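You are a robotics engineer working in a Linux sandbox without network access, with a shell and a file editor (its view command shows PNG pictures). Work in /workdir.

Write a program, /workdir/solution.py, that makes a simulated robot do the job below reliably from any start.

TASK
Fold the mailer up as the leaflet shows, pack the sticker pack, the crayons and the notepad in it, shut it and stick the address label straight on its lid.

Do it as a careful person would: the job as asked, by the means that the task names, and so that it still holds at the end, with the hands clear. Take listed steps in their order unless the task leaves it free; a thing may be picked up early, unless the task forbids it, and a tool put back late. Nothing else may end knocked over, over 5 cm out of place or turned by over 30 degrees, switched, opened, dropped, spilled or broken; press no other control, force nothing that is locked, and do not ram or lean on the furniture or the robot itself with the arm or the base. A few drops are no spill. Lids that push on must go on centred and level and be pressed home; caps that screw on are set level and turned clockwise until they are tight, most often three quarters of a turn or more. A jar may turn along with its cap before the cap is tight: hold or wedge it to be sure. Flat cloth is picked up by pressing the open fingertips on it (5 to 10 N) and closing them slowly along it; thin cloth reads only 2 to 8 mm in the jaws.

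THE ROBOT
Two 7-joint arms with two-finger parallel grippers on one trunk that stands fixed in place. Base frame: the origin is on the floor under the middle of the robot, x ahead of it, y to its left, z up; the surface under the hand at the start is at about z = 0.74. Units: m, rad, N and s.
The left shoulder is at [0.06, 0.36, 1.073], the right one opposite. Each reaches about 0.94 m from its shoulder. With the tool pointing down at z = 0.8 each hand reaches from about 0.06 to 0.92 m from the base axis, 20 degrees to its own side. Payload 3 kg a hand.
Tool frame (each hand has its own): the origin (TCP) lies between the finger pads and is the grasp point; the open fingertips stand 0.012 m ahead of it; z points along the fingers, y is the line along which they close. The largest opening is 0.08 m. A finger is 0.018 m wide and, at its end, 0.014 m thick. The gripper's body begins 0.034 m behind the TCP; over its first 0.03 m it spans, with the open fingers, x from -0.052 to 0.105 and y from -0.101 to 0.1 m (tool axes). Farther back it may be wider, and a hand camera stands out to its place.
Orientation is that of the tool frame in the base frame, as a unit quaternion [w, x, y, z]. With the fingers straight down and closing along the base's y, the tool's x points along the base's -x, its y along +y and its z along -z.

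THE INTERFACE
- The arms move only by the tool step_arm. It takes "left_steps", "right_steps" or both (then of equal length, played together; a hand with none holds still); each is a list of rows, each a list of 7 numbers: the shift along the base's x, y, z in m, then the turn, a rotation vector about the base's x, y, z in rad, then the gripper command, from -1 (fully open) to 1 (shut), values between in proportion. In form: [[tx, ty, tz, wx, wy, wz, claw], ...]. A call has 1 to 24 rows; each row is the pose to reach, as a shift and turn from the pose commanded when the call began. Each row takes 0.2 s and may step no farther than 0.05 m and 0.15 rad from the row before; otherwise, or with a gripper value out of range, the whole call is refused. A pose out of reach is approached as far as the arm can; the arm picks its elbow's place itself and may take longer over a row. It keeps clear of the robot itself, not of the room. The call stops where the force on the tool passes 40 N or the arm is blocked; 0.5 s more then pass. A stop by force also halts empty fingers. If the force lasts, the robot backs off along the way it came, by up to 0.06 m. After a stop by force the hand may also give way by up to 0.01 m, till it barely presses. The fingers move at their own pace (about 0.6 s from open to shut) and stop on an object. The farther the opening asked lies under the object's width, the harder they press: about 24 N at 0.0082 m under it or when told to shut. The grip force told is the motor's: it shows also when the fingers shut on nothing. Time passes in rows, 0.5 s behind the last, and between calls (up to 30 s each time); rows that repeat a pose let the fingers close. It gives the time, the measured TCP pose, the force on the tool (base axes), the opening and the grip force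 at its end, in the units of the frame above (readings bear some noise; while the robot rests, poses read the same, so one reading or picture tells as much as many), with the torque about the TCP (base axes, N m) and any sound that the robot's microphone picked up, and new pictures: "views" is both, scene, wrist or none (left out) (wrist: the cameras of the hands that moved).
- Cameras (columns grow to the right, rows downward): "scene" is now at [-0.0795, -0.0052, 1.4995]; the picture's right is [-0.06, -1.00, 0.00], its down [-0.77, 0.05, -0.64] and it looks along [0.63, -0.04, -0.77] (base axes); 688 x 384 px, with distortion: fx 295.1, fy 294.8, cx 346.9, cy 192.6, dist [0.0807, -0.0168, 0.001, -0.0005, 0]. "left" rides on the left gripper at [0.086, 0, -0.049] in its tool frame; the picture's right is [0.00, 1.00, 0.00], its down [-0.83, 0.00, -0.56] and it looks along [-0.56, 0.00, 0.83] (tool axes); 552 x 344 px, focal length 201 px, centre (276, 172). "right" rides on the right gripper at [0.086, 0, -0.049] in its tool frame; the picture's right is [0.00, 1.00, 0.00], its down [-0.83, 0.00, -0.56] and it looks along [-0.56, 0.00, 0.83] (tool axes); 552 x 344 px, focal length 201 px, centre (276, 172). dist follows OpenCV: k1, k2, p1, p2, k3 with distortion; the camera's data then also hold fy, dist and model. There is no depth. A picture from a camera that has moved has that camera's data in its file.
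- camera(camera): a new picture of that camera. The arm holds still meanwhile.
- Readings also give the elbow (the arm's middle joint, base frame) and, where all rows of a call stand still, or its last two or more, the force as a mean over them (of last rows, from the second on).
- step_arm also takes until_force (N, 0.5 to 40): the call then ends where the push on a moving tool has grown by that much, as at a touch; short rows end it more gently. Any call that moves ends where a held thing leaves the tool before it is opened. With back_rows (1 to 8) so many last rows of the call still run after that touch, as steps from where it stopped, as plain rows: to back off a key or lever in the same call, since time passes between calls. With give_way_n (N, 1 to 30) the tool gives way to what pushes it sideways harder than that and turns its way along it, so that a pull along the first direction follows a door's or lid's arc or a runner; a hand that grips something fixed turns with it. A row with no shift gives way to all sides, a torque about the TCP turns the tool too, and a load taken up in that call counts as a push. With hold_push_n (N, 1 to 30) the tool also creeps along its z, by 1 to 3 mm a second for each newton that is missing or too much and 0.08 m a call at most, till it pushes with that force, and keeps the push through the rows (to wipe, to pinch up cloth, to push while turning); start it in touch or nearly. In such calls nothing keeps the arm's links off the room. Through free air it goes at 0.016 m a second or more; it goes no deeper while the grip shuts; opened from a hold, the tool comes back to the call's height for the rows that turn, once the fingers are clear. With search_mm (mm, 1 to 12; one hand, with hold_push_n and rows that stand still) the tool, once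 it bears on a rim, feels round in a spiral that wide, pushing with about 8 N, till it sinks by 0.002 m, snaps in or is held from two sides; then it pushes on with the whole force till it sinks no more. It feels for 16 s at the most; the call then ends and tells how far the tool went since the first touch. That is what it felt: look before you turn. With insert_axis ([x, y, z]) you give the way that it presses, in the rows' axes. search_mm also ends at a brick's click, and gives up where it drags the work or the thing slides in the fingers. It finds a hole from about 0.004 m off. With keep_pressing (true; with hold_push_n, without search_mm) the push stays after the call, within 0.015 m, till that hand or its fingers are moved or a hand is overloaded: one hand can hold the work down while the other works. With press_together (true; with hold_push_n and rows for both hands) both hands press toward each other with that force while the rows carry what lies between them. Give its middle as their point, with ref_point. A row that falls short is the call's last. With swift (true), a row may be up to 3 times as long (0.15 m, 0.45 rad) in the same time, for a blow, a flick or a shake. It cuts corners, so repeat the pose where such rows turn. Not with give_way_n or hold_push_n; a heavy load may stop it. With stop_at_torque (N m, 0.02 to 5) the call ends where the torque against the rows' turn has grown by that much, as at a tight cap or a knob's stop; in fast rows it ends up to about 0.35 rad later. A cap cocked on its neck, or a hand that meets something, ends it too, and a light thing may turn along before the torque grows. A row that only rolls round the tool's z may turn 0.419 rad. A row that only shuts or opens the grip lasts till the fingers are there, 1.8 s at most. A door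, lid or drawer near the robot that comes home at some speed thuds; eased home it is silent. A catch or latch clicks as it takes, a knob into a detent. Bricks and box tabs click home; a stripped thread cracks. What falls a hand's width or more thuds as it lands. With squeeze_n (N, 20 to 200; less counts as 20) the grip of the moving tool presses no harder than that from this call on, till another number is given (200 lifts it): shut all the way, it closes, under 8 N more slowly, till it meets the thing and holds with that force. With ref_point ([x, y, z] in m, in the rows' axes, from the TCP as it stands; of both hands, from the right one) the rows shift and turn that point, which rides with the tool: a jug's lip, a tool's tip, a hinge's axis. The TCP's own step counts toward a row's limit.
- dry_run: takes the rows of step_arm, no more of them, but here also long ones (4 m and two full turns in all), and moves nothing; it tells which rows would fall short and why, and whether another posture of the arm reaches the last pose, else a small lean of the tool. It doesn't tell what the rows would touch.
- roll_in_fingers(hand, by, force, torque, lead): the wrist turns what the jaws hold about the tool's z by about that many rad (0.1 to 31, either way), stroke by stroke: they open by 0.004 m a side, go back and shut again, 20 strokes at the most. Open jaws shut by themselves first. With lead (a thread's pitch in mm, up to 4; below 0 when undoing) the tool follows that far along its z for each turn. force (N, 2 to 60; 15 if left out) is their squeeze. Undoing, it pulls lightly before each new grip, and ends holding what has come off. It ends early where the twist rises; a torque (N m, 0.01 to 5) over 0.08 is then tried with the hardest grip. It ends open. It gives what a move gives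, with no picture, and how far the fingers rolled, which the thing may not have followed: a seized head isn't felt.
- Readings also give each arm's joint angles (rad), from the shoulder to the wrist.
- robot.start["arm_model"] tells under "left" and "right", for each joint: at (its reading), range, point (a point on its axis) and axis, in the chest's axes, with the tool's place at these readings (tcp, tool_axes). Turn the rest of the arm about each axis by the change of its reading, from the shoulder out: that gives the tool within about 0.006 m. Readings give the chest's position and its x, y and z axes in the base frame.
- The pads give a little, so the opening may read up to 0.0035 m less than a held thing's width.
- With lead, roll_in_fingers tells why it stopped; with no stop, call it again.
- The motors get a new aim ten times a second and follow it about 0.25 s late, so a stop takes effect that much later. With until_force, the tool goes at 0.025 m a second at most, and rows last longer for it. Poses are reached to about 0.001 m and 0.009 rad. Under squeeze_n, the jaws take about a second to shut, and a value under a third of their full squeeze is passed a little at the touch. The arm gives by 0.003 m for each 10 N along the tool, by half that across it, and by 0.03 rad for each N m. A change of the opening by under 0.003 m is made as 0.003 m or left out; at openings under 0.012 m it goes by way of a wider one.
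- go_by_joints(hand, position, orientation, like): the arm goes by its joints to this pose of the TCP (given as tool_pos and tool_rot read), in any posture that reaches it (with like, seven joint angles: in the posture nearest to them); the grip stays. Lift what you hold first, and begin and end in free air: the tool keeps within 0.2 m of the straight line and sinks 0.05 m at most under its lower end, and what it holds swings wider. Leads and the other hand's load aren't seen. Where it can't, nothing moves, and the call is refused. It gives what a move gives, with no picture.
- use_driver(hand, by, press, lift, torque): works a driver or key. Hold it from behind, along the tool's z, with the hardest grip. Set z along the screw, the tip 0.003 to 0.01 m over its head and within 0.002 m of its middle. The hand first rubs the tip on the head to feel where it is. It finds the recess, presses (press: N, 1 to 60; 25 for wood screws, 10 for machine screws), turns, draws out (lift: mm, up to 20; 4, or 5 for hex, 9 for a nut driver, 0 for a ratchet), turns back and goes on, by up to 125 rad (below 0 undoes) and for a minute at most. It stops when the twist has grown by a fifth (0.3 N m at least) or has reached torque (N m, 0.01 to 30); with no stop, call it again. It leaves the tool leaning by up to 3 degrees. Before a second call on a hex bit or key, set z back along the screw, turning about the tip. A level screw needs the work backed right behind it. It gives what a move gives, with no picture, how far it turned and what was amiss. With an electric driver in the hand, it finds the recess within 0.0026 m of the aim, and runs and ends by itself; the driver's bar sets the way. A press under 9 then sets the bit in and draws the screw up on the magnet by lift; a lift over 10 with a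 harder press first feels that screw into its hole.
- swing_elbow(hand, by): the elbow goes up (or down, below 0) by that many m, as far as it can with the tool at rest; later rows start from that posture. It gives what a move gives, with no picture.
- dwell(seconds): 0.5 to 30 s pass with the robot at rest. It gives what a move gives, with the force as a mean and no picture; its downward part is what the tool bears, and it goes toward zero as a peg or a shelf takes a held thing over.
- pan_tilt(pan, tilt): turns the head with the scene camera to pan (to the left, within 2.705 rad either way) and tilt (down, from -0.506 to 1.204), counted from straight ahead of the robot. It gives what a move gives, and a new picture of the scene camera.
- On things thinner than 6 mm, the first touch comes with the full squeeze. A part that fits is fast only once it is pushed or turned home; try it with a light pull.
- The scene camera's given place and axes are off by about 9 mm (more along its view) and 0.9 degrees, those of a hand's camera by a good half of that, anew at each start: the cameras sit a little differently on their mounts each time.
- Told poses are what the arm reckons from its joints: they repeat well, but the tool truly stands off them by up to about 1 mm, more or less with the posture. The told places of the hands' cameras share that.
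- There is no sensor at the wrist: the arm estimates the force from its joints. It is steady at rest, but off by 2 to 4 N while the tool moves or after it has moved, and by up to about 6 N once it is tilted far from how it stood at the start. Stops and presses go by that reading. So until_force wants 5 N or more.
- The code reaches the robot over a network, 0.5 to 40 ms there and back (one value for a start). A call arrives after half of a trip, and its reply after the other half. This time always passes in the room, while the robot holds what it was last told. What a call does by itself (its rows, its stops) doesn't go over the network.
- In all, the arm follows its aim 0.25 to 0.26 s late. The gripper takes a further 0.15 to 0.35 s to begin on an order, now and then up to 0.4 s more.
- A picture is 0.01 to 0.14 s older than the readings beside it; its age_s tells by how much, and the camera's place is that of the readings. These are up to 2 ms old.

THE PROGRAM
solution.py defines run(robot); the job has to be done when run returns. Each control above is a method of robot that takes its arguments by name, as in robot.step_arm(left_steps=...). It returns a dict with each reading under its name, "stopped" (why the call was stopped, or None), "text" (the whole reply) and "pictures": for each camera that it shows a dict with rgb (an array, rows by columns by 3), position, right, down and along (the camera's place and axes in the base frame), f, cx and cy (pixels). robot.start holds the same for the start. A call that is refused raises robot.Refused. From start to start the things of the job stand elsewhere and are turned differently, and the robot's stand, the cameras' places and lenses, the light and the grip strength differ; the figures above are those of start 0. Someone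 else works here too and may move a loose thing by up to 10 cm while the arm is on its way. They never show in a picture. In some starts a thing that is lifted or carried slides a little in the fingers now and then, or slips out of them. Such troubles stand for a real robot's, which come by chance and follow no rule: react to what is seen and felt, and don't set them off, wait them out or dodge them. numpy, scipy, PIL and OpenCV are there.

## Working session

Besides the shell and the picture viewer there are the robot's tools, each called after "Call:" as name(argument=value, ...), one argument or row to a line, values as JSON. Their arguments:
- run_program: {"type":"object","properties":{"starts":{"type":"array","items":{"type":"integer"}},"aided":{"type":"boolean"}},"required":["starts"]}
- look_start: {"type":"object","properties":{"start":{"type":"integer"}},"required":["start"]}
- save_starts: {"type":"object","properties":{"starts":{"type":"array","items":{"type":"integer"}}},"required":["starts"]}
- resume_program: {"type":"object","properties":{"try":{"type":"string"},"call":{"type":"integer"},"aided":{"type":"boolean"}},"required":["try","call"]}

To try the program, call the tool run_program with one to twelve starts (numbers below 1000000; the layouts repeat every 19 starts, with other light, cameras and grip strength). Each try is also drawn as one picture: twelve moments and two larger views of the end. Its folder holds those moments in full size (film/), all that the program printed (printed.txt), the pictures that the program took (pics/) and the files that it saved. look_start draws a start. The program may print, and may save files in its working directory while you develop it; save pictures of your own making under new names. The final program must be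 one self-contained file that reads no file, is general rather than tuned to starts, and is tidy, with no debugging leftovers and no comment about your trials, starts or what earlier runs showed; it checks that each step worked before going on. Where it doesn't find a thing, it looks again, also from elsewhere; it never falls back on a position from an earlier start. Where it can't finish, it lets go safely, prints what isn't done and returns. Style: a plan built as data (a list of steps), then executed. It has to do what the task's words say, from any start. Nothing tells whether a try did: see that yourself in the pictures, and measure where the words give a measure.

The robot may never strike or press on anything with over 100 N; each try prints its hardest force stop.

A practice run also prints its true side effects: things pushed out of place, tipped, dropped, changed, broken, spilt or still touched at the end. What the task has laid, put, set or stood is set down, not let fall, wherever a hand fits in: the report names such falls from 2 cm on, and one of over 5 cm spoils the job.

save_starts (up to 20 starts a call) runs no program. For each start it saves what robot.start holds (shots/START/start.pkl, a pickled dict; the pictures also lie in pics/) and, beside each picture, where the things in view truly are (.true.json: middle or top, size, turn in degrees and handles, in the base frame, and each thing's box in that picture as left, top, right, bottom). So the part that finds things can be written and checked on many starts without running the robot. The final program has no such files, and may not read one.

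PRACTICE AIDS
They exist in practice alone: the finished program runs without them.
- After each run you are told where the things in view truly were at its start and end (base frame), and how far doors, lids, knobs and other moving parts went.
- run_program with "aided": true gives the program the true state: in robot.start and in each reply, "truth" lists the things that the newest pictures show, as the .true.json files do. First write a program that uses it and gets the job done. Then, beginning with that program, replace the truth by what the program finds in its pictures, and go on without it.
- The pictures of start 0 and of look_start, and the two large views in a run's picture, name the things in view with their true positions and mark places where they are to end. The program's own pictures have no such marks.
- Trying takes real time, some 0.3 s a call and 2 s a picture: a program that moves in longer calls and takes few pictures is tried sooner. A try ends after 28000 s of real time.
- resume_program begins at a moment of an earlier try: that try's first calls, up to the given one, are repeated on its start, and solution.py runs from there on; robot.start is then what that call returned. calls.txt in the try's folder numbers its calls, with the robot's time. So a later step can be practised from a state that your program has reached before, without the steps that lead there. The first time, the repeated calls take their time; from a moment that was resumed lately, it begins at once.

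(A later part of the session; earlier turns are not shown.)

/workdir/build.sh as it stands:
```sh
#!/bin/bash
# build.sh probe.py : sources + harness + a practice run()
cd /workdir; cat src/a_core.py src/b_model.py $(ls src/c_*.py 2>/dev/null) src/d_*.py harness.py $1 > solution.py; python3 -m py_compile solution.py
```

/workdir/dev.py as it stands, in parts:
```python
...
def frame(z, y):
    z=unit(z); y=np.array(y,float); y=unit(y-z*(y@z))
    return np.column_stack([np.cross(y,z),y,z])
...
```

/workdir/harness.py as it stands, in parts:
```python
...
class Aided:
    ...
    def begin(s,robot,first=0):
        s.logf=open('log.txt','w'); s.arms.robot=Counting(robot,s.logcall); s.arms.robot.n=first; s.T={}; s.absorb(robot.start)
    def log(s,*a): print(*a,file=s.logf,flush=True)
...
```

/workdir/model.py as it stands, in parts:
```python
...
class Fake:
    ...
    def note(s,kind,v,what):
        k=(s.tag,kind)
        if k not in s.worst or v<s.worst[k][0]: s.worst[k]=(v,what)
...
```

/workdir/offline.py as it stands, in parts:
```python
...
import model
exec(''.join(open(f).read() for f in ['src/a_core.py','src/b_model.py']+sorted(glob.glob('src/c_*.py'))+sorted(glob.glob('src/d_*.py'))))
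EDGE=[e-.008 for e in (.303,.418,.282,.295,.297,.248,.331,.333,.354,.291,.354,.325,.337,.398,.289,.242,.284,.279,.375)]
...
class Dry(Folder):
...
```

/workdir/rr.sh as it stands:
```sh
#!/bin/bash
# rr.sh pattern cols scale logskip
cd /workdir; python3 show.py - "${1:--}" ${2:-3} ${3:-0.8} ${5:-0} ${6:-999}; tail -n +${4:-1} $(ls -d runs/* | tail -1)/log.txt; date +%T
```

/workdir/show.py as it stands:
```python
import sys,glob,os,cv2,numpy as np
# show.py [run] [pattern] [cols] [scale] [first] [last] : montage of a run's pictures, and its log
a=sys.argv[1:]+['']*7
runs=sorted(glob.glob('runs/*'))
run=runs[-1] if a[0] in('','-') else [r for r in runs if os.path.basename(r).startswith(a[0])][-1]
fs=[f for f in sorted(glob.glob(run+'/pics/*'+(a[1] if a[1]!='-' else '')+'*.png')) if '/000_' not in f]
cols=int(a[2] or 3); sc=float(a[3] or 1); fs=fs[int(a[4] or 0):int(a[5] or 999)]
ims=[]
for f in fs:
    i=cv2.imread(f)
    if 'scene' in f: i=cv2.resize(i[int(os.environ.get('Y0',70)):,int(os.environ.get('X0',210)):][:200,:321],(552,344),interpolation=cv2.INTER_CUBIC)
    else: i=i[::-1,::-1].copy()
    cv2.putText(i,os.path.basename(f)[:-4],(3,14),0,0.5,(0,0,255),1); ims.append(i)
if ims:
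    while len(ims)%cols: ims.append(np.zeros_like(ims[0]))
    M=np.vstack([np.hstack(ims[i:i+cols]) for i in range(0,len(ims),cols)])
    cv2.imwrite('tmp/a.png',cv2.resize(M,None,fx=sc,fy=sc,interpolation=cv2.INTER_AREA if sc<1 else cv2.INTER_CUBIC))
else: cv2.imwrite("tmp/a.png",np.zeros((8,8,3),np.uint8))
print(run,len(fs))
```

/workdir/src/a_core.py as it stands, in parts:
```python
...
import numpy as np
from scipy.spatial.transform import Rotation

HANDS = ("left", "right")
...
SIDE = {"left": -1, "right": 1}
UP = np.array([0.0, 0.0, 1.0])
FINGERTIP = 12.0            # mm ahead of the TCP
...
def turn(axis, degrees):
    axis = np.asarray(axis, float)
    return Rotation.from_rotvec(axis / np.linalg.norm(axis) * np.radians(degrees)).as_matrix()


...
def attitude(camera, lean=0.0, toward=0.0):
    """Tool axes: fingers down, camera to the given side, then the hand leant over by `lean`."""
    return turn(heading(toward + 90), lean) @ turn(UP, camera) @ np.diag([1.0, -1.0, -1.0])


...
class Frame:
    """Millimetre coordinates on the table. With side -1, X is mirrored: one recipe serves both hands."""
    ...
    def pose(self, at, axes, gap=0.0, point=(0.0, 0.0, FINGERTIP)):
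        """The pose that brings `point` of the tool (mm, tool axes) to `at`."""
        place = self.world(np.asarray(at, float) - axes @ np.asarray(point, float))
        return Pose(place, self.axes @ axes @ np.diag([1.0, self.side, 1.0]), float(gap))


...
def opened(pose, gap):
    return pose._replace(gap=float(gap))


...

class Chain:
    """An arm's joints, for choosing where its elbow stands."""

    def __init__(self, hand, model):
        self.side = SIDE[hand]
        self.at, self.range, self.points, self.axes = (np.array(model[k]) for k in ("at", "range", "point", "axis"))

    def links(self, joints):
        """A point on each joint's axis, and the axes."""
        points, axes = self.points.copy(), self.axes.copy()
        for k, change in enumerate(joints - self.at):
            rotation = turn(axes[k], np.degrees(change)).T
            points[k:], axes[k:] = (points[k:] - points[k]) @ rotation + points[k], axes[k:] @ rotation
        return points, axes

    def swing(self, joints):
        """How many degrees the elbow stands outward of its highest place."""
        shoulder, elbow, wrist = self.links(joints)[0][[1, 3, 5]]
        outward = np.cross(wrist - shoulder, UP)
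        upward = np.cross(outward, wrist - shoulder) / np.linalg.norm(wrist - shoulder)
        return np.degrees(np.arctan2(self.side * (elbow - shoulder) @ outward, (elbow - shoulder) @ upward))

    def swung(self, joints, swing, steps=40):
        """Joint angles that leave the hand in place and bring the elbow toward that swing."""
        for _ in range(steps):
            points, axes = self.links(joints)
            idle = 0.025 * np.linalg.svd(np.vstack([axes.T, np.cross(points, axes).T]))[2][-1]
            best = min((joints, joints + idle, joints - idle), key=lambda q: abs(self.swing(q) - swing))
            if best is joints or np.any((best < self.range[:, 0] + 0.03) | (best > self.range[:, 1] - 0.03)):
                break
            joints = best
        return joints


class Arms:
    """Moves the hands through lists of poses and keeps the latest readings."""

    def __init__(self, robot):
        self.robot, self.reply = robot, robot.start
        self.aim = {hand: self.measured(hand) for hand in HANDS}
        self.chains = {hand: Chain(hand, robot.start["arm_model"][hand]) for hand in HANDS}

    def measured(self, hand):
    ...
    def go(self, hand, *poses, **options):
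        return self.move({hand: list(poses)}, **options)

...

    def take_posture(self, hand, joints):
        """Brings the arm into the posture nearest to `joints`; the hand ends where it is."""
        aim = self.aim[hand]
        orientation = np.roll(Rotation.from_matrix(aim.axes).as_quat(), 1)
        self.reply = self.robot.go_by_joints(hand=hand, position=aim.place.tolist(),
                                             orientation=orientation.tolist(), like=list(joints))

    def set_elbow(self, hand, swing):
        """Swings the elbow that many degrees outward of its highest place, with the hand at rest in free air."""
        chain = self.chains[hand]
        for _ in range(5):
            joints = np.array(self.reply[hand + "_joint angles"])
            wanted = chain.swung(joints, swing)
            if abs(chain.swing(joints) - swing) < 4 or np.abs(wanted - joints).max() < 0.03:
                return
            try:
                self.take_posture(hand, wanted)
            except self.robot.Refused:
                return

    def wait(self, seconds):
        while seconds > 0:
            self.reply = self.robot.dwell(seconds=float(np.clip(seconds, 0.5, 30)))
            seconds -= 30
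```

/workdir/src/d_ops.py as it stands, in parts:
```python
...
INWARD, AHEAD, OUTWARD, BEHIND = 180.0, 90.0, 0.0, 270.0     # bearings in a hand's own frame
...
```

```bash
cd /workdir && python3 - <<'E'
import re
s=open('src/a_core.py').read()
old=s[s.index('class Chain:'):s.index('class Arms:')]
new='''class Chain:
    """An arm's joints, for choosing its posture."""

    def __init__(self, hand, model, chest):
        self.side = SIDE[hand]
        self.at, self.range, self.axes = (np.array(model[key]) for key in ("at", "range", "axis"))
        self.points = np.array([*model["point"], model["tcp"]]) + chest
        self.tool = Rotation.from_matrix(np.transpose(model["tool_axes"])).as_matrix()

    def links(self, joints):
        """A point on each joint's axis and the TCP, the joints' axes, and the tool's axes."""
        points, axes, tool = self.points.copy(), self.axes.copy(), self.tool
        for k, change in enumerate(joints - self.at):
            rotation = turn(axes[k], np.degrees(change))
            points[k:], axes[k:] = (points[k:] - points[k]) @ rotation.T + points[k], axes[k:] @ rotation.T
            tool = rotation @ tool
        return points, axes, tool

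    def swing(self, joints):
        """How many degrees the elbow stands outward of its highest place."""
        shoulder, elbow, wrist = self.links(joints)[0][[1, 3, 5]]
        outward = np.cross(wrist - shoulder, UP)
        upward = np.cross(outward, wrist - shoulder) / np.linalg.norm(wrist - shoulder)
        return np.degrees(np.arctan2(self.side * (elbow - shoulder) @ outward, (elbow - shoulder) @ upward))

    def solve(self, pose, near, swing):
        """Joint angles for a pose, starting from `near`, with the elbow at about that swing."""
        def misses(joints):
            points, _, tool = self.links(joints)
            twist = Rotation.from_matrix(pose.axes @ tool.T).as_rotvec()
            return [*(pose.place - points[-1]), *(0.3 * twist), 1e-4 * (self.swing(joints) - swing)]
        return least_squares(misses, near, bounds=(self.range[:, 0] + 0.2, self.range[:, 1] - 0.2), max_nfev=40).x


'''
s=s.replace(old,new)
old=s[s.index('    def set_elbow('):s.index('    def wait(')]
s=s.replace(old,'')
s=s.replace('''    def take_posture(self, hand, joints):
        """Brings the arm into the posture nearest to `joints`; the hand ends where it is."""
        aim = self.aim[hand]
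''','''    def take_posture(self, hand, joints, pose=None):
        """Goes by the joints to a pose, by default the present one, in the posture nearest to `joints`."""
        aim = self.aim[hand] = opened(pose or self.aim[hand], self.aim[hand].gap)
''')
s=s.replace('''Chain(hand, robot.start["arm_model"][hand]) for hand in HANDS}''','''Chain(hand, robot.start["arm_model"][hand], robot.start["chest position"])
                       for hand in HANDS}''')
s=s.replace("from scipy.spatial","from scipy.optimize import least_squares\nfrom scipy.spatial")
open('src/a_core.py','w').write(s)
E
cat >> src/d_ops.py <<'E'

    # -- the label

    def label_grip(self, frame, at, gap=0.0, slope=40.0):
        """The pose of the right hand with its pads sloping toward the label's far end and their foremost corner at `at`."""
        closing = turn((1, 0, 0), -slope) @ UP
        axes = turn(closing, 50) @ attitude(INWARD, 90 - slope, BEHIND)
        return frame.pose(at, axes, gap, (-9, 0, FINGERTIP))
E
cat > tmp/t2.py <<'E'
exec(open('offline.py').read())
import time
for s in range(19):
    d=Dry(s); ch=d.arms.chains['right']; l=d.T['address label']; F=Frame(l['centre'],l['yaw'])
    p=d.label_grip(F,(0,-70,40))
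    if s==0: print(np.round(F.axes.T@p.axes,2))
    o=[]
    for sw in (20,45):
        t=time.time(); q=ch.solve(p,np.array([.3,-.5,-.5,2.4,1.5,.8,-1.5]),sw); P=ch.links(q)[0]
        o+=[np.round(q,1),np.round(P[3],2),round(ch.swing(q)),round(1000*np.linalg.norm(P[-1]-p.place))]
    print(s,*o,round(time.time()-t,2))
for xy in ((.467,-.1),(.5,-.2),(.55,-.1),(.55,-.25)):
  p=d.label_grip(Frame([*xy,.74],-90),(15,-28,80))
  for sw in (20,45,70): q=ch.solve(p,np.array([.3,-.5,-.5,2.4,1.5,.8,-1.5]),sw); P=ch.links(q)[0]; print(xy,np.round(q,1),np.round(P[3],2),round(ch.swing(q)),round(1000*np.linalg.norm(P[-1]-p.place)))
E
python3 tmp/t2.py
```

```text
[[-0.64  0.   -0.77]
 [-0.59  0.64  0.49]
 [ 0.49  0.77 -0.41]]
0 [-0.8  0.2  0.2  2.6  1.4  1.1 -0.6] [ 0.17 -0.46  1.36] 3 0 [-1.7  0.4  1.   2.6  1.2  0.9 -0.6] [ 0.12 -0.53  1.35] 20 1 0.12
1 [-0.1  0.4  0.   2.3  1.9  0.9 -0.5] [ 0.26 -0.38  1.33] 0 0 [-0.6  0.5  0.6  2.3  1.8  0.7 -0.6] [ 0.25 -0.44  1.32] 14 1 0.11
2 [-1.7  0.5  1.4  2.8  2.   0.6 -1.1] [ 0.11 -0.54  1.34] 31 0 [-1.8  0.8  1.4  2.8  2.1  0.4 -1.3] [ 0.09 -0.6   1.29] 45 0 0.11
3 [-0.4  0.2  0.4  2.6  2.2  0.9 -0.8] [ 0.2  -0.39  1.37] 4 0 [-0.6  0.2  0.5  2.6  2.2  0.9 -0.8] [ 0.2  -0.4   1.37] 7 1 0.1
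4 [-0.7  0.3  0.   2.5  1.1  1.3 -0.6] [ 0.18 -0.46  1.36] 0 0 [-1.7  0.4  1.   2.6  0.9  1.  -0.5] [ 0.11 -0.54  1.34] 20 1 0.11
5 [-2.2  1.1  1.4  2.8  1.8  0.  -1.2] [-0.05 -0.64  1.2 ] 65 0 [-2.2  1.1  1.4  2.8  1.8  0.  -1.2] [-0.05 -0.64  1.19] 66 0 0.08
6 [-0.9  0.5  0.4  2.1  0.8  1.3 -0.5] [ 0.22 -0.52  1.31] 11 0 [-1.4  0.7  0.9  2.2  0.5  1.1 -0.2] [ 0.16 -0.6   1.27] 32 0 0.11
7 [-1.2  0.3  0.9  2.6  1.7  0.8 -0.7] [ 0.17 -0.48  1.36] 13 0 [-1.4  0.4  1.   2.6  1.7  0.8 -0.7] [ 0.15 -0.5   1.35] 19 0 0.11
8 [-0.9  0.2  0.5  2.7  2.1  0.9 -0.8] [ 0.17 -0.43  1.37] 5 0 [-1.3  0.2  0.9  2.7  2.1  0.8 -0.8] [ 0.16 -0.46  1.37] 11 1 0.12
9 [-0.7  0.3  0.2  2.5  1.2  1.2 -0.6] [ 0.2  -0.46  1.35] 3 0 [-1.   0.3  0.5  2.5  1.1  1.1 -0.6] [ 0.19 -0.48  1.35] 8 1 0.1
10 [-1.1  0.5  0.5  2.2  0.8  1.3 -0.4] [ 0.19 -0.55  1.31] 14 0 [-1.5  0.7  0.9  2.2  0.5  1.1 -0.2] [ 0.13 -0.61  1.27] 32 0 0.11
11 [-1.2  0.3  0.8  2.7  1.8  0.9 -0.7] [ 0.17 -0.46  1.36] 11 0 [-1.6  0.5  1.2  2.6  1.8  0.6 -0.8] [ 0.14 -0.54  1.33] 28 0 0.12
12 [-0.7  0.4  0.2  2.4  1.3  1.1 -0.5] [ 0.21 -0.47  1.34] 5 0 [-0.9  0.4  0.4  2.4  1.3  1.1 -0.5] [ 0.2  -0.49  1.34] 8 1 0.11
13 [-0.7  0.5  0.1  2.1  1.1  1.3 -0.5] [ 0.24 -0.49  1.31] 2 0 [-1.4  0.7  0.8  2.2  0.7  1.  -0.3] [ 0.16 -0.59  1.28] 28 0 0.1
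14 [-0.8  0.2  0.5  2.6  1.5  1.  -0.7] [ 0.18 -0.44  1.36] 6 0 [-1.1  0.3  0.7  2.6  1.5  1.  -0.6] [ 0.18 -0.46  1.36] 10 1 0.11
15 [-1.9  0.4  1.3  2.8  2.   0.7 -0.9] [ 0.1  -0.51  1.36] 20 0 [-2.   0.6  1.4  2.8  2.   0.5 -1.1] [ 0.06 -0.58  1.32] 36 0 0.11
16 [-1.4  0.2  1.   2.8  2.1  0.9 -0.8] [ 0.15 -0.44  1.38] 8 0 [-1.6  0.2  1.1  2.8  2.1  0.8 -0.9] [ 0.14 -0.47  1.37] 13 0 0.11
17 [-1.5  0.3  0.8  2.6  1.1  1.1 -0.6] [ 0.13 -0.5   1.36] 12 0 [-1.6  0.3  0.9  2.6  1.   1.  -0.6] [ 0.11 -0.52  1.35] 16 1 0.11
18 [-1.3  0.4  0.9  2.6  2.   0.7 -0.8] [ 0.17 -0.49  1.35] 16 0 [-0.9  0.2  0.5  2.6  2.   0.9 -0.7] [ 0.19 -0.44  1.36] 7 0 0.09
(0.467, -0.1) [-0.5  0.4  0.8  2.7  2.5  0.8 -1.1] [ 0.24 -0.39  1.34] 17 0
(0.467, -0.1) [-0.7  0.5  1.   2.7  2.5  0.7 -1.3] [ 0.25 -0.44  1.32] 25 0
(0.467, -0.1) [-1.   0.9  1.1  2.6  2.5  0.5 -1.7] [ 0.27 -0.54  1.25] 47 0
(0.5, -0.2) [-0.6  0.3  0.6  2.7  2.1  0.9 -0.9] [ 0.22 -0.41  1.35] 11 0
(0.5, -0.2) [-0.9  0.4  0.9  2.7  2.1  0.8 -1. ] [ 0.22 -0.46  1.34] 19 0
(0.5, -0.2) [-1.2  0.7  1.1  2.6  2.1  0.5 -1.2] [ 0.22 -0.55  1.29] 38 0
(0.55, -0.1) [-0.3  0.5  0.6  2.5  2.3  0.8 -1. ] [ 0.26 -0.38  1.33] 15 0
(0.55, -0.1) [-0.5  0.5  0.8  2.5  2.3  0.7 -1.1] [ 0.27 -0.41  1.32] 22 0
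(0.55, -0.1) [-0.7  0.7  1.   2.4  2.4  0.5 -1.2] [ 0.28 -0.47  1.28] 34 0
(0.55, -0.25) [-0.2  0.3  0.1  2.6  1.9  1.  -0.8] [ 0.24 -0.39  1.35] 2 0
(0.55, -0.25) [-0.5  0.4  0.4  2.6  1.9  0.9 -0.8] [ 0.24 -0.42  1.34] 9 0
(0.55, -0.25) [-0.6  0.4  0.5  2.6  1.9  0.9 -0.8] [ 0.23 -0.43  1.34] 11 1
```

```bash
cd /workdir && cat > tmp/p.py <<'E'
class J(Aided,Folder): pass
def run(robot):
    j=J(robot); j.begin(robot,0); a=j.arms; j.joints=('right',)
    j.mailer=F=Frame([.531,-.439,.815],-89); j.cams=('right',); j.watch=('address label','label feeder')
    g=lambda y,z,gap=0,x=0:j.label_grip(F,(x,y,z),gap)
    a.take_posture('right',(-.7,.3,.3,2.6,1.7,.95,-.7),g(-70,90))
    a.go('right',g(-70,0,40)); j.note('before')
    a.go('right',g(-27,0,40),pace=8); j.note('around')
    a.go('right',g(-27,0,0),pace=8,rest=4); j.note('shut')
    a.go('right',g(-24,15,0),pace=3); j.note('peel')
    a.go('right',g(-18,35,0),pace=3); j.note('peel')
    a.go('right',g(-5,60,0),pace=3); j.note('peel')
    a.go('right',g(-5,100,0),pace=5); j.note('off')
    a.go('right',g(-60,100,0),pace=10); j.note('off',('right','scene'))
    j.log(j.T['address label'])
E
./build.sh tmp/p.py
```

```text
(no output)
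```

Call:
run_program(
  starts=[0],
  aided=true,
)

```text
start 0: the program ran to its end; ended at 17 s after 18 calls; force stops 0; side effects: mail label is still touched; picture: runs/048_start0/film.png
truly, at the start (base frame, m): mailer middle [0.471, -0.109, 0.741], turned -103.0 degrees; sticker pack middle [0.639, 0.254, 0.752], turned -17.0 degrees; mailer inside top [0.475, -0.11, 0.743], turned -103.0 degrees; crayons middle [0.662, 0.329, 0.753], turned -15.0 degrees; notepad middle [0.616, 0.176, 0.752], turned -18.0 degrees; address label middle [0.531, -0.439, 0.815], turned -89.0 degrees; order tray middle [0.64, 0.255, 0.745], turned -17.0 degrees; mailer left inner wall middle [0.516, 0.078, 0.741], turned to 0.0 degrees (shut 90.0, open 0.0); mailer right wall top middle [0.434, -0.264, 0.741], turned to 0.0 degrees (shut 90.0, open 0.0); mailer right outer wall middle [0.441, -0.233, 0.741], turned to -0.0 degrees (shut 90.0, open 0.0); mailer right back ear middle [0.527, -0.247, 0.741], turned to 0.0 degrees (shut 90.0, open 0.0); mailer right inner wall middle [0.426, -0.295, 0.741], turned to 0.0 degrees (shut 90.0, open 0.0); mailer left wall top middle [0.508, 0.047, 0.741], turned to 0.0 degrees (shut 90.0, open 0.0); mailer right front ear middle [0.358, -0.206, 0.741], turned to -0.0 degrees (shut 90.0, open 0.0); mailer right lid wing middle [0.616, -0.255, 0.741], turned to 0.0 degrees (shut 90.0, open 0.0); label feeder middle [0.572, -0.438, 0.777], turned -89.0 degrees
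truly, at the end (base frame, m): mailer middle [0.471, -0.109, 0.741], turned -103.0 degrees; sticker pack middle [0.639, 0.254, 0.752], turned -17.0 degrees; mailer inside top [0.475, -0.11, 0.743], turned -103.0 degrees; crayons middle [0.662, 0.329, 0.753], turned -15.0 degrees; notepad middle [0.616, 0.176, 0.752], turned -18.0 degrees; address label middle [0.492, -0.439, 0.893], turned -89.0 degrees; label feeder middle [0.573, -0.438, 0.777], turned -89.0 degrees; mailer right inner wall middle [0.426, -0.295, 0.741], turned to 0.0 degrees (shut 90.0, open 0.0); order tray middle [0.64, 0.255, 0.745], turned -17.0 degrees; mailer right wall top middle [0.434, -0.264, 0.741], turned to 0.0 degrees (shut 90.0, open 0.0); mailer right back ear middle [0.527, -0.247, 0.741], turned to 0.0 degrees (shut 90.0, open 0.0); mailer right outer wall middle [0.441, -0.233, 0.741], turned to -0.0 degrees (shut 90.0, open 0.0); mailer right lid wing middle [0.616, -0.255, 0.741], turned to 0.0 degrees (shut 90.0, open 0.0); mailer right front ear middle [0.358, -0.206, 0.741], turned to -0.0 degrees (shut 90.0, open 0.0); mailer left inner wall middle [0.516, 0.078, 0.741], turned to 0.0 degrees (shut 90.0, open 0.0); mailer left wall top middle [0.508, 0.047, 0.741], turned to 0.0 degrees (shut 90.0, open 0.0)
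truly, parts that move: mailer left inner wall turns from 90 (shut) to 0 (open) degrees: 0 at the start, 0 to 0 on the way, 0 at the end; mailer right wall top turns from 90 (shut) to 0 (open) degrees: 0 at the start, 0 to 0 on the way, 0 at the end; mailer right outer wall turns from 90 (shut) to 0 (open) degrees: -0 at the start, -0 to -0 on the way, -0 at the end; mailer right back ear turns from 90 (shut) to 0 (open) degrees: 0 at the start, 0 to 0 on the way, 0 at the end; mailer right inner wall turns from 90 (shut) to 0 (open) degrees: 0 at the start, 0 to 0 on the way, 0 at the end; mailer left wall top turns from 90 (shut) to 0 (open) degrees: 0 at the start, 0 to 0 on the way, 0 at the end; mailer right front ear turns from 90 (shut) to 0 (open) degrees: -0 at the start, -0 to -0 on the way, -0 at the end; mailer right lid wing turns from 90 (shut) to 0 (open) degrees: 0 at the start, 0 to 0 on the way, 0 at the end
```

```bash
cd /workdir && ./rr.sh right 3 0.9
```

```text
runs/048_start0 8
      1 go_by_joints 2.4 [-0.4  0.1 -0.2  2.6  1.3  1.2 -0.5] -1 y-0.42
1 t=2 l -711,47,158 F 0,-1,1 o80 e35 | r -6,-75,94 F -2,-3,1 o80 e42  
      2 step_arm 3.5 [-0.5  0.4 -0.2  2.6  1.4  1.2 -0.8] -3 y-0.45
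2 t=4 l -711,46,158 F -1,-2,0 o80 e35 | r -6,-76,5 F -0,-1,1 o40 e45  
  #3 before: bw~0 [mailer [-331  -54  -74] yaw -14 tilt 0] [address label [0 0 0] yaw 0 tilt 0] [label feeder [  0  41 -38] yaw 0 tilt 0] | l -711,46,158 F -1,-2,0 o80 e35 | r -6,-76,5 F -0,-1,1 o40 e45 emax 0.35
      4 step_arm 5.3 [-0.4  0.4 -0.1  2.5  1.5  1.2 -0.7] -3 y-0.45
4 t=5 l -711,47,158 F -1,-1,-0 o80 e35 | r -6,-32,4 F -1,-2,1 o40 e45  
  #5 around: [mailer [-331  -54  -74] yaw -14 tilt 0] [address label [0 0 0] yaw 0 tilt 0] [label feeder [  0  41 -38] yaw 0 tilt 0] | l -711,47,158 F -1,-1,-0 o80 e35 | r -6,-32,4 F -1,-2,1 o40 e45 emax 0.35
      6 step_arm 7.2 [-0.4  0.4 -0.1  2.5  1.5  1.2 -0.7] -3 y-0.45
6 t=7 l -711,46,158 F -2,-1,0 o80 e35 | r -5,-32,10 F -0,-4,16 o3 e45  
  #7 shut: [mailer [-331  -54  -74] yaw -14 tilt 0] [address label [-1  4  7] yaw 1 tilt 0] [label feeder [  0  42 -38] yaw 0 tilt 0] | l -711,46,158 F -2,-1,0 o80 e35 | r -5,-32,10 F -0,-4,16 o3 e45 emax 0.35
      8 step_arm 8.9 [-0.4  0.4 -0.1  2.5  1.5  1.2 -0.7] -2 y-0.45
8 t=9 l -711,47,157 F -1,-1,0 o80 e35 | r -6,-29,20 F 0,-1,0 o0 e45  
  #9 peel: [mailer [-331  -54  -74] yaw -14 tilt 0] [address label [ 0  5 12] yaw 0 tilt 9] [label feeder [  0  42 -38] yaw 0 tilt 0] | l -711,47,157 F -1,-1,0 o80 e35 | r -6,-29,20 F 0,-1,0 o0 e45 emax 0.35
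      10 step_arm 10.8 [-0.4  0.3 -0.1  2.5  1.4  1.2 -0.6] -2 y-0.44
10 t=11 l -711,47,157 F -2,-1,0 o80 e35 | r -6,-23,40 F -0,-1,0 o0 e44  
  #11 peel: bw~0 [mailer [-331  -54  -74] yaw -14 tilt 0] [address label [-1  8 21] yaw 0 tilt 29] [label feeder [  0  42 -38] yaw 0 tilt 0] | l -711,47,157 F -2,-1,0 o80 e35 | r -6,-23,40 F -0,-1,0 o0 e44 emax 0.35
      12 step_arm 13.4 [-0.4  0.3 -0.1  2.5  1.4  1.2 -0.5] -2 y-0.43
12 t=13 l -711,47,158 F -2,-1,0 o80 e35 | r -5,-11,64 F -0,-1,1 o0 e43  
  #13 peel: bw~0 [mailer [-331  -54  -74] yaw -14 tilt 0] [address label [-1 15 38] yaw 0 tilt 45] [label feeder [  0  42 -38] yaw 0 tilt 0] | l -711,47,158 F -2,-1,0 o80 e35 | r -5,-11,64 F -0,-1,1 o0 e43 emax 0.35
      14 step_arm 15.5 [-0.4  0.1 -0.1  2.5  1.4  1.2 -0.5] -1 y-0.42
14 t=16 l -711,47,157 F -2,-1,0 o80 e35 | r -5,-11,104 F -2,-2,1 o0 e42  
  #15 off: bw~0 [mailer [-331  -54  -74] yaw -14 tilt 0] [address label [-1 16 78] yaw 0 tilt 45] [label feeder [  0  42 -38] yaw 0 tilt 0] | l -711,47,157 F -2,-1,0 o80 e35 | r -5,-11,104 F -2,-2,1 o0 e42 emax 0.35
      16 step_arm 17.2 [-0.4  0.  -0.2  2.6  1.3  1.2 -0.5] -0 y-0.41
16 t=17 l -711,47,157 F -2,-2,0 o80 e35 | r -6,-65,105 F -1,-0,1 o0 e41  
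  #18 off: bw~0 [mailer [-331  -54  -74] yaw -14 tilt 0] [address label [ -1 -39  78] yaw 0 tilt 46] [label feeder [  0  42 -38] yaw 0 tilt 0] | l -711,47,157 F -2,-2,0 o80 e35 | r -6,-65,105 F -1,-0,1 o0 e41 emax 0.35
{'name': 'address label', 'centre': [0.492, -0.439, 0.893], 'size': [0.06, 0.085, 0.0], 'yaw': -89.0, 'tilt': 46, 'foot_top_z': [0.863, 0.923]}
14:07:07
```

View /workdir/tmp/a.png

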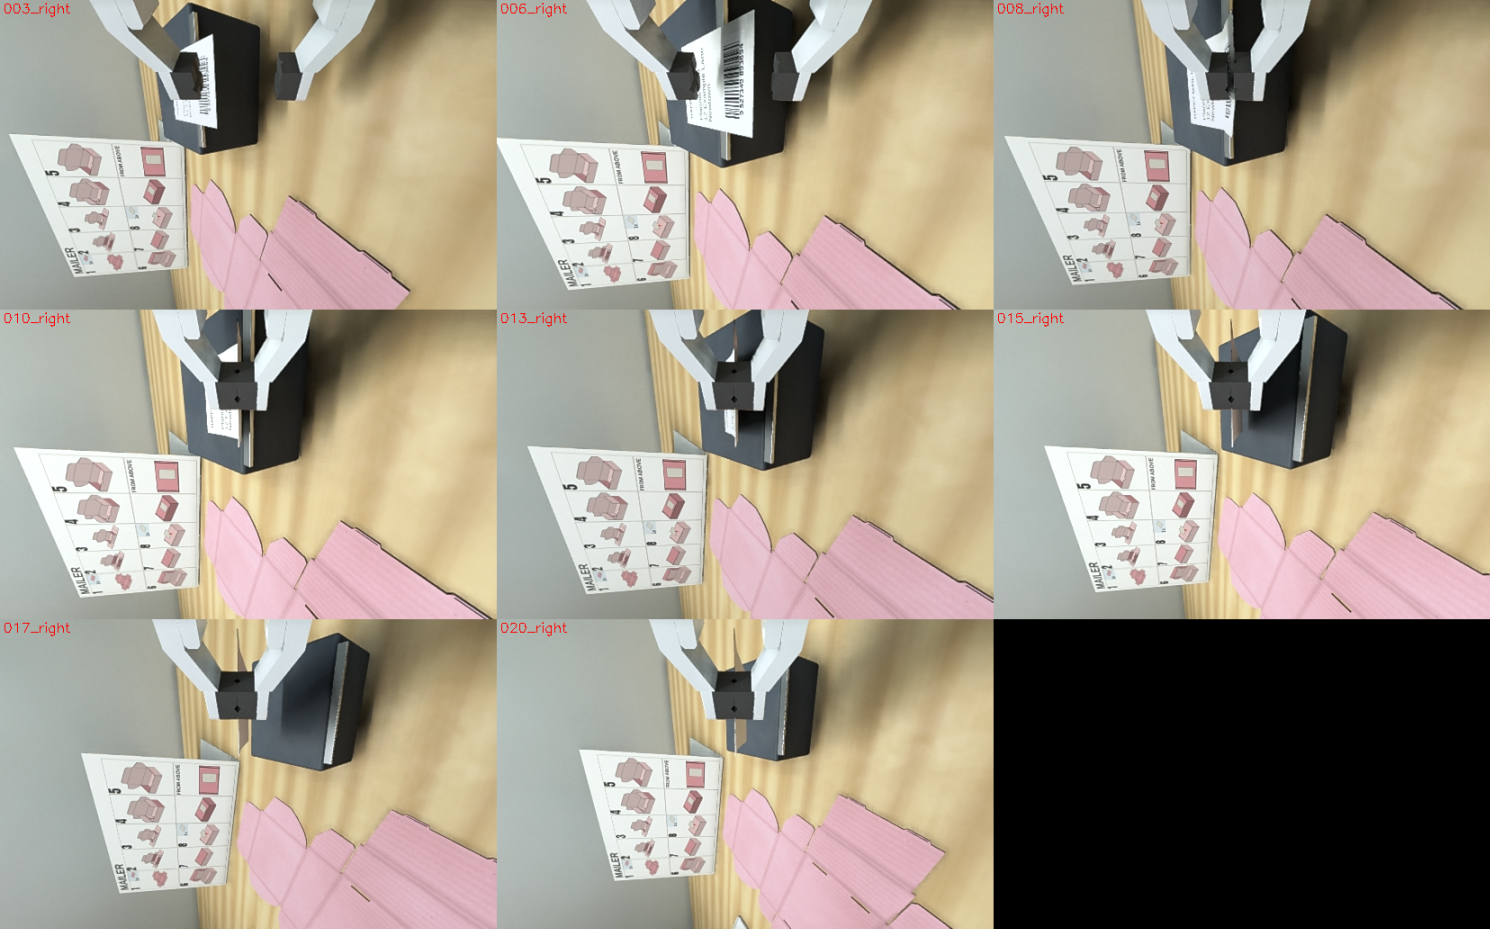

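```bash
cd /workdir && head -12 runs/044_start0/log.txt; cat runs/044_start0/log.txt | cut -c1-220 | tail -45; grep -n . runs/043_start0/calls.txt | sed -n '140,156p' | cut -c1-150; cat runs/043_start0/log.txt | cut -c1-200 | head -30
```

```text
  #201 squared: [mailer [-2 -4  3] yaw 2 tilt 1] FW=89 L=11 BW=92 | l -68,26,187 F -5,6,1 o0 e27 | r 80,-60,33 F 4,-3,6 o3 e29 emax 0.27
  #205 left: [mailer [0 0 2] yaw 0 tilt 0] FW=90 BW=85 L=10 | l -176,101,185 F 0,-1,-2 o0 e29 | r 80,-59,33 F 2,1,5 o3 e29 emax 0.29
  #212 roll: bw~84 [mailer [1 0 1] yaw 0 tilt 0] LWT=62 LOW=90 LIW=15 LFE=90 LBE=91 FW=90 | l -118,-6,68 F -3,1,3 o64 e21 | r 80,-59,33 F 3,1,6 o3 e29 emax 0.29
  #214 roll: bw~84 [mailer [1 0 1] yaw 0 tilt 0] LWT=85 LOW=90 LIW=14 LFE=90 LBE=90 FW=90 | l -104,-6,58 F -3,-0,4 o65 e20 | r 80,-59,33 F 3,0,6 o3 e29 emax 0.20
  #216 roll: bw~84 [mailer [1 0 1] yaw 0 tilt 0] LWT=92 LOW=90 LIW=22 LFE=90 LBE=90 FW=90 | l -94,-7,47 F 0,0,4 o65 e19 | r 80,-59,33 F 3,1,6 o3 e29 emax 0.19
  #218 roll: bw~86 [mailer [1 0 1] yaw 0 tilt 0] LOW=90 LWT=97 LIW=39 LFE=90 LBE=90 FW=90 | l -92,-6,28 F 1,-2,3 o65 e18 | r 80,-59,33 F 2,1,6 o3 e29 emax 0.18
  #220 clamp: [mailer [ 0 -1  1] yaw 0 tilt 0] LIW=44 LOW=90 LWT=98 LFE=90 LBE=90 FW=90 BW=86 | l -83,-6,22 F -2,-1,3 o42 e17 | r 79,-59,33 F 1,1,5 o3 e29 emax 0.17
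  #222 clamp: [mailer [-1 -1  1] yaw 0 tilt 0] LIW=57 LOW=90 LWT=98 LFE=90 LBE=90 FW=90 BW=86 | l -88,-6,21 F 0,0,1 o29 e18 | r 79,-59,33 F -1,1,4 o3 e29 emax 0.17
  #224 clamp: bw~88 [mailer [-1 -1  1] yaw 0 tilt 0] LIW=68 LOW=89 LWT=94 LFE=90 LBE=89 FW=90 | l -91,-6,22 F 2,-0,1 o22 e18 | r 78,-59,33 F -2,1,3 o3 e29 emax 0.18
  #226 clamp: bw~86 [mailer [-1 -1  1] yaw 0 tilt 0] LIW=109 LOW=90 LWT=71 LFE=90 LBE=90 FW=90 | l -96,-5,24 F -1,-2,6 o9 e18 | r 79,-59,33 F -0,2,4 o3 e29 emax 0.18
  #229 open: bw~84 [mailer [ 0 -1  2] yaw 0 tilt 0] LIW=57 FW=90 LWT=56 LFE=86 LBE=87 LOW=51 | l -96,-7,120 F -2,1,-0 o50 e23 | r 79,-59,33 F 0,2,3 o3 e29 emax 0.23
  #235 END: bw~84 bw~83 [mailer [ 0 -1  1] yaw 0 tilt 0] LIW=57 LWT=56 LFE=80 LBE=87 LOW=50 L=9 FW=81 | l -95,-6,119 F -2,1,-2 o50 e23 | r 80,-60,114 F 0,0,-1 o40 e33 emax 0.23
  #201 squared: [mailer [-2 -4  3] yaw 2 tilt 1] FW=89 L=11 BW=92 | l -68,26,187 F -5,6,1 o0 e27 | r 80,-60,33 F 4,-3,6 o3 e29 emax 0.27
  #205 left: [mailer [0 0 2] yaw 0 tilt 0] FW=90 BW=85 L=10 | l -176,101,185 F 0,-1,-2 o0 e29 | r 80,-59,33 F 2,1,5 o3 e29 emax 0.29
  #212 roll: bw~84 [mailer [1 0 1] yaw 0 tilt 0] LWT=62 LOW=90 LIW=15 LFE=90 LBE=91 FW=90 | l -118,-6,68 F -3,1,3 o64 e21 | r 80,-59,33 F 3,1,6 o3 e29 emax 0.29
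  #214 roll: bw~84 [mailer [1 0 1] yaw 0 tilt 0] LWT=85 LOW=90 LIW=14 LFE=90 LBE=90 FW=90 | l -104,-6,58 F -3,-0,4 o65 e20 | r 80,-59,33 F 3,0,6 o3 e29 emax 0.20
  #216 roll: bw~84 [mailer [1 0 1] yaw 0 tilt 0] LWT=92 LOW=90 LIW=22 LFE=90 LBE=90 FW=90 | l -94,-7,47 F 0,0,4 o65 e19 | r 80,-59,33 F 3,1,6 o3 e29 emax 0.19
  #218 roll: bw~86 [mailer [1 0 1] yaw 0 tilt 0] LOW=90 LWT=97 LIW=39 LFE=90 LBE=90 FW=90 | l -92,-6,28 F 1,-2,3 o65 e18 | r 80,-59,33 F 2,1,6 o3 e29 emax 0.18
  #220 clamp: [mailer [ 0 -1  1] yaw 0 tilt 0] LIW=44 LOW=90 LWT=98 LFE=90 LBE=90 FW=90 BW=86 | l -83,-6,22 F -2,-1,3 o42 e17 | r 79,-59,33 F 1,1,5 o3 e29 emax 0.17
  #222 clamp: [mailer [-1 -1  1] yaw 0 tilt 0] LIW=57 LOW=90 LWT=98 LFE=90 LBE=90 FW=90 BW=86 | l -88,-6,21 F 0,0,1 o29 e18 | r 79,-59,33 F -1,1,4 o3 e29 emax 0.17
  #224 clamp: bw~88 [mailer [-1 -1  1] yaw 0 tilt 0] LIW=68 LOW=89 LWT=94 LFE=90 LBE=89 FW=90 | l -91,-6,22 F 2,-0,1 o22 e18 | r 78,-59,33 F -2,1,3 o3 e29 emax 0.18
  #226 clamp: bw~86 [mailer [-1 -1  1] yaw 0 tilt 0] LIW=109 LOW=90 LWT=71 LFE=90 LBE=90 FW=90 | l -96,-5,24 F -1,-2,6 o9 e18 | r 79,-59,33 F -0,2,4 o3 e29 emax 0.18
  #229 open: bw~84 [mailer [ 0 -1  2] yaw 0 tilt 0] LIW=57 FW=90 LWT=56 LFE=86 LBE=87 LOW=51 | l -96,-7,120 F -2,1,-0 o50 e23 | r 79,-59,33 F 0,2,3 o3 e29 emax 0.23
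  #235 END: bw~84 bw~83 [mailer [ 0 -1  1] yaw 0 tilt 0] LIW=57 LWT=56 LFE=80 LBE=87 LOW=50 L=9 FW=81 | l -95,-6,119 F -2,1,-2 o50 e23 | r 80,-60,114 F 0,0,-1 o40 e33 emax 0.23
140:140 255.9 s step_arm
141:141 258.2 s step_arm
142:142 258.9 s step_arm
143:143 260.5 s step_arm
144:144 262.1 s step_arm
145:145 263.4 s step_arm
146:146 264.5 s step_arm
147:147 265.6 s step_arm
148:148 266.8 s step_arm
149:149 267.9 s step_arm
150:150 268.6 s step_arm
151:151 269.4 s go_by_joints
152:152 271.4 s go_by_joints
153:153 271.5 s camera
154:154 272.6 s step_arm
155:155 273.7 s step_arm
156:156 274.8 s step_arm
  #135 BACK: bw~84 bw~85 L=10 | l -330,430,190 F 2,0,-2 o0 e36 | r 330,430,190 F 1,0,0 o0 e37 emax 0.00
  #153 carried: bw~79 bw~79 [mailer [ 1 17  1] yaw 0 tilt 0] L=9 FW=81 | l -430,-20,190 F 0,-0,0 o0 e36 | r 230,-20,190 F 0,1,0 o0 e36 emax 0.36
      161 step_arm 280.6 [ 0.2 -0.2 -0.   2.7  0.2  0.6 -0.3] 0 y0.36
      162 step_arm 281.8 [ 0.3 -0.  -0.   2.7  0.4  0.5 -0.8] 0 y0.34
      163 step_arm 282.9 [ 0.3  0.1  0.   2.5  0.7  0.5 -1.3] 0 y0.32
      164 step_arm 284.0 [ 0.3  0.3  0.1  2.4  0.8  0.5 -1.8] 2 y0.30
      165 step_arm 285.7 [ 0.3  0.6  0.3  2.2  1.   0.4 -2.2] 8 y0.28
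      166 step_arm 287.6 [ 0.3  0.5  0.4  2.3  1.5  0.2 -2.2] 12 y0.26
      167 step_arm 288.9 [ 0.4  0.6  0.4  2.2  1.9  0.1 -2.2] 13 y0.25
      168 step_arm 290.5 [ 0.6  0.6  0.2  2.   2.4  0.  -2.2] 6 y0.21
      169 step_arm 292.2 [ 0.8  0.7  0.1  1.9  2.4 -0.1 -1.7] 2 y0.16
      170 step_arm 294.9 [ 0.7  0.8  0.2  1.7  2.4 -0.4 -1.7] 9 y0.16
  #172 ear: [mailer [-1  1  1] yaw 0 tilt 0] LBE=162 BW=72 L=9 FW=91 | l -44,41,25 F -2,-0,3 o3 e16 | r 187,1,4 F -2,-1,12 o70 e32 emax 0.36
      173 step_arm 297.7 [ 0.8  0.4 -0.   2.2  2.2  0.  -1.8] -0 y0.21
  #175 back ear: bw~72 bw~72 [mailer [-1  1  2] yaw 0 tilt 0] LBE=88 | l -122,2,71 F 1,-0,0 o30 e21 | r 187,1,4 F -1,-1,12 o70 e32 emax 0.21
  #179 ear: [mailer [0 4 2] yaw -1 tilt 0] LBE=88 FW=80 BW=72 | l -71,-24,36 F -1,-0,-1 o0 e16 | r 188,1,4 F -0,-0,11 o70 e32 emax 0.20
  #182 ears: bw~73 bw~71 [mailer [0 4 2] yaw -1 tilt 0] LFE=78 LBE=88 | l -143,-29,84 F -1,-1,-1 o0 e22 | r 188,1,4 F -0,-0,12 o70 e32 emax 0.22
  #188 pinched: bw~73 [mailer [ 0 -1  1] yaw 0 tilt 0] LFE=77 FW=90 LBE=88 | l -143,-29,84 F -2,1,-1 o0 e22 | r 79,-59,34 F 3,-1,8 o3 e29 emax 0.22
  #196 up: bw~76 bw~73 [mailer [1 2 1] yaw -1 tilt 0] LIW=4 LWT=4 LOW=84 LFE=89 FW=89 LBE=88 L=8 | l -77,-9,94 F -2,1,-2 o60 e22 | r 80,-58,34 F 2,3,7 o3 e29 emax 0.30
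  #199 rest: bw~75 [mailer [0 1 1] yaw 0 tilt 0] LFE=85 LOW=40 FW=90 LBE=88 | l -132,-29,78 F 1,-1,-2 o79 e25 | r 80,-58,34 F 2,2,8 o3 e29 emax 0.25
  #206 roll: bw~73 [mailer [2 0 1] yaw 0 tilt 0] LWT=58 LOW=90 LIW=16 LFE=90 LBE=99 FW=90 | l -118,-6,69 F -3,-1,1 o64 e20 | r 80,-59,33 F 2,1,5 o3 e29 emax 0.25
  #208 roll: bw~73 [mailer [2 0 1] yaw 0 tilt 0] LWT=57 LOW=91 LIW=37 LFE=97 LBE=101 FW=90 | l -105,-5,62 F -5,-1,10 o64 e19 | r 80,-59,33 F 2,1,5 o3 e29 emax 0.19
  #210 roll: bw~73 [mailer [2 0 1] yaw 0 tilt 0] LWT=38 LIW=82 LOW=90 LFE=90 LBE=95 FW=90 | l -94,-6,48 F -1,1,4 o65 e18 | r 80,-59,33 F 2,1,5 o3 e29 emax 0.18
  #212 roll: bw~73 [mailer [1 0 1] yaw 0 tilt 0] LOW=89 LIW=99 LWT=36 LFE=90 LBE=90 FW=90 | l -90,-6,32 F 2,1,8 o65 e17 | r 80,-59,33 F 2,1,5 o3 e29 emax 0.17
  #214 clamp: [mailer [-2  0  1] yaw 0 tilt 0] LIW=104 LOW=89 LWT=34 LFE=89 LBE=89 FW=89 BW=75 | l -81,-6,26 F 0,-1,8 o43 e16 | r 78,-59,33 F -4,2,4 o3 e29 emax 0.16
  #216 clamp: [mailer [-2  0  1] yaw 1 tilt 0] LIW=111 LOW=89 LWT=34 LFE=90 LBE=89 FW=89 BW=76 | l -84,-6,25 F 4,-1,5 o35 e16 | r 78,-59,33 F -3,2,4 o3 e29 emax 0.16
  #218 clamp: [mailer [-4 -1  1] yaw 1 tilt 0] LIW=112 LOW=89 LWT=35 LFE=90 LBE=89 FW=89 BW=76 | l -87,-7,25 F 9,-2,4 o32 e16 | r 77,-59,33 F -7,2,3 o3 e29 emax 0.16
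  #220 clamp: [mailer [-4 -1  1] yaw 1 tilt 0] LIW=113 LOW=89 LWT=37 LFE=90 LBE=89 FW=89 BW=77 | l -89,-7,25 F 10,-3,4 o29 e16 | r 76,-59,33 F -8,2,3 o3 e29 emax 0.16
  #223 open: bw~78 [mailer [-1 -1  2] yaw 0 tilt 0] LIW=65 FW=90 LWT=29 LFE=86 LBE=86 LOW=50 | l -96,-7,120 F -2,-0,-0 o50 e21 | r 79,-59,33 F -0,0,7 o3 e29 emax 0.21
  #229 END: bw~76 bw~77 [mailer [0 5 1] yaw 1 tilt 0] LIW=65 LWT=29 LFE=80 LBE=86 LOW=50 FW=81 L=8 | l -95,-6,120 F -2,-0,0 o50 e21 | r 80,-59,114 F -1,1,-1 o40 e33 emax 0.21
```

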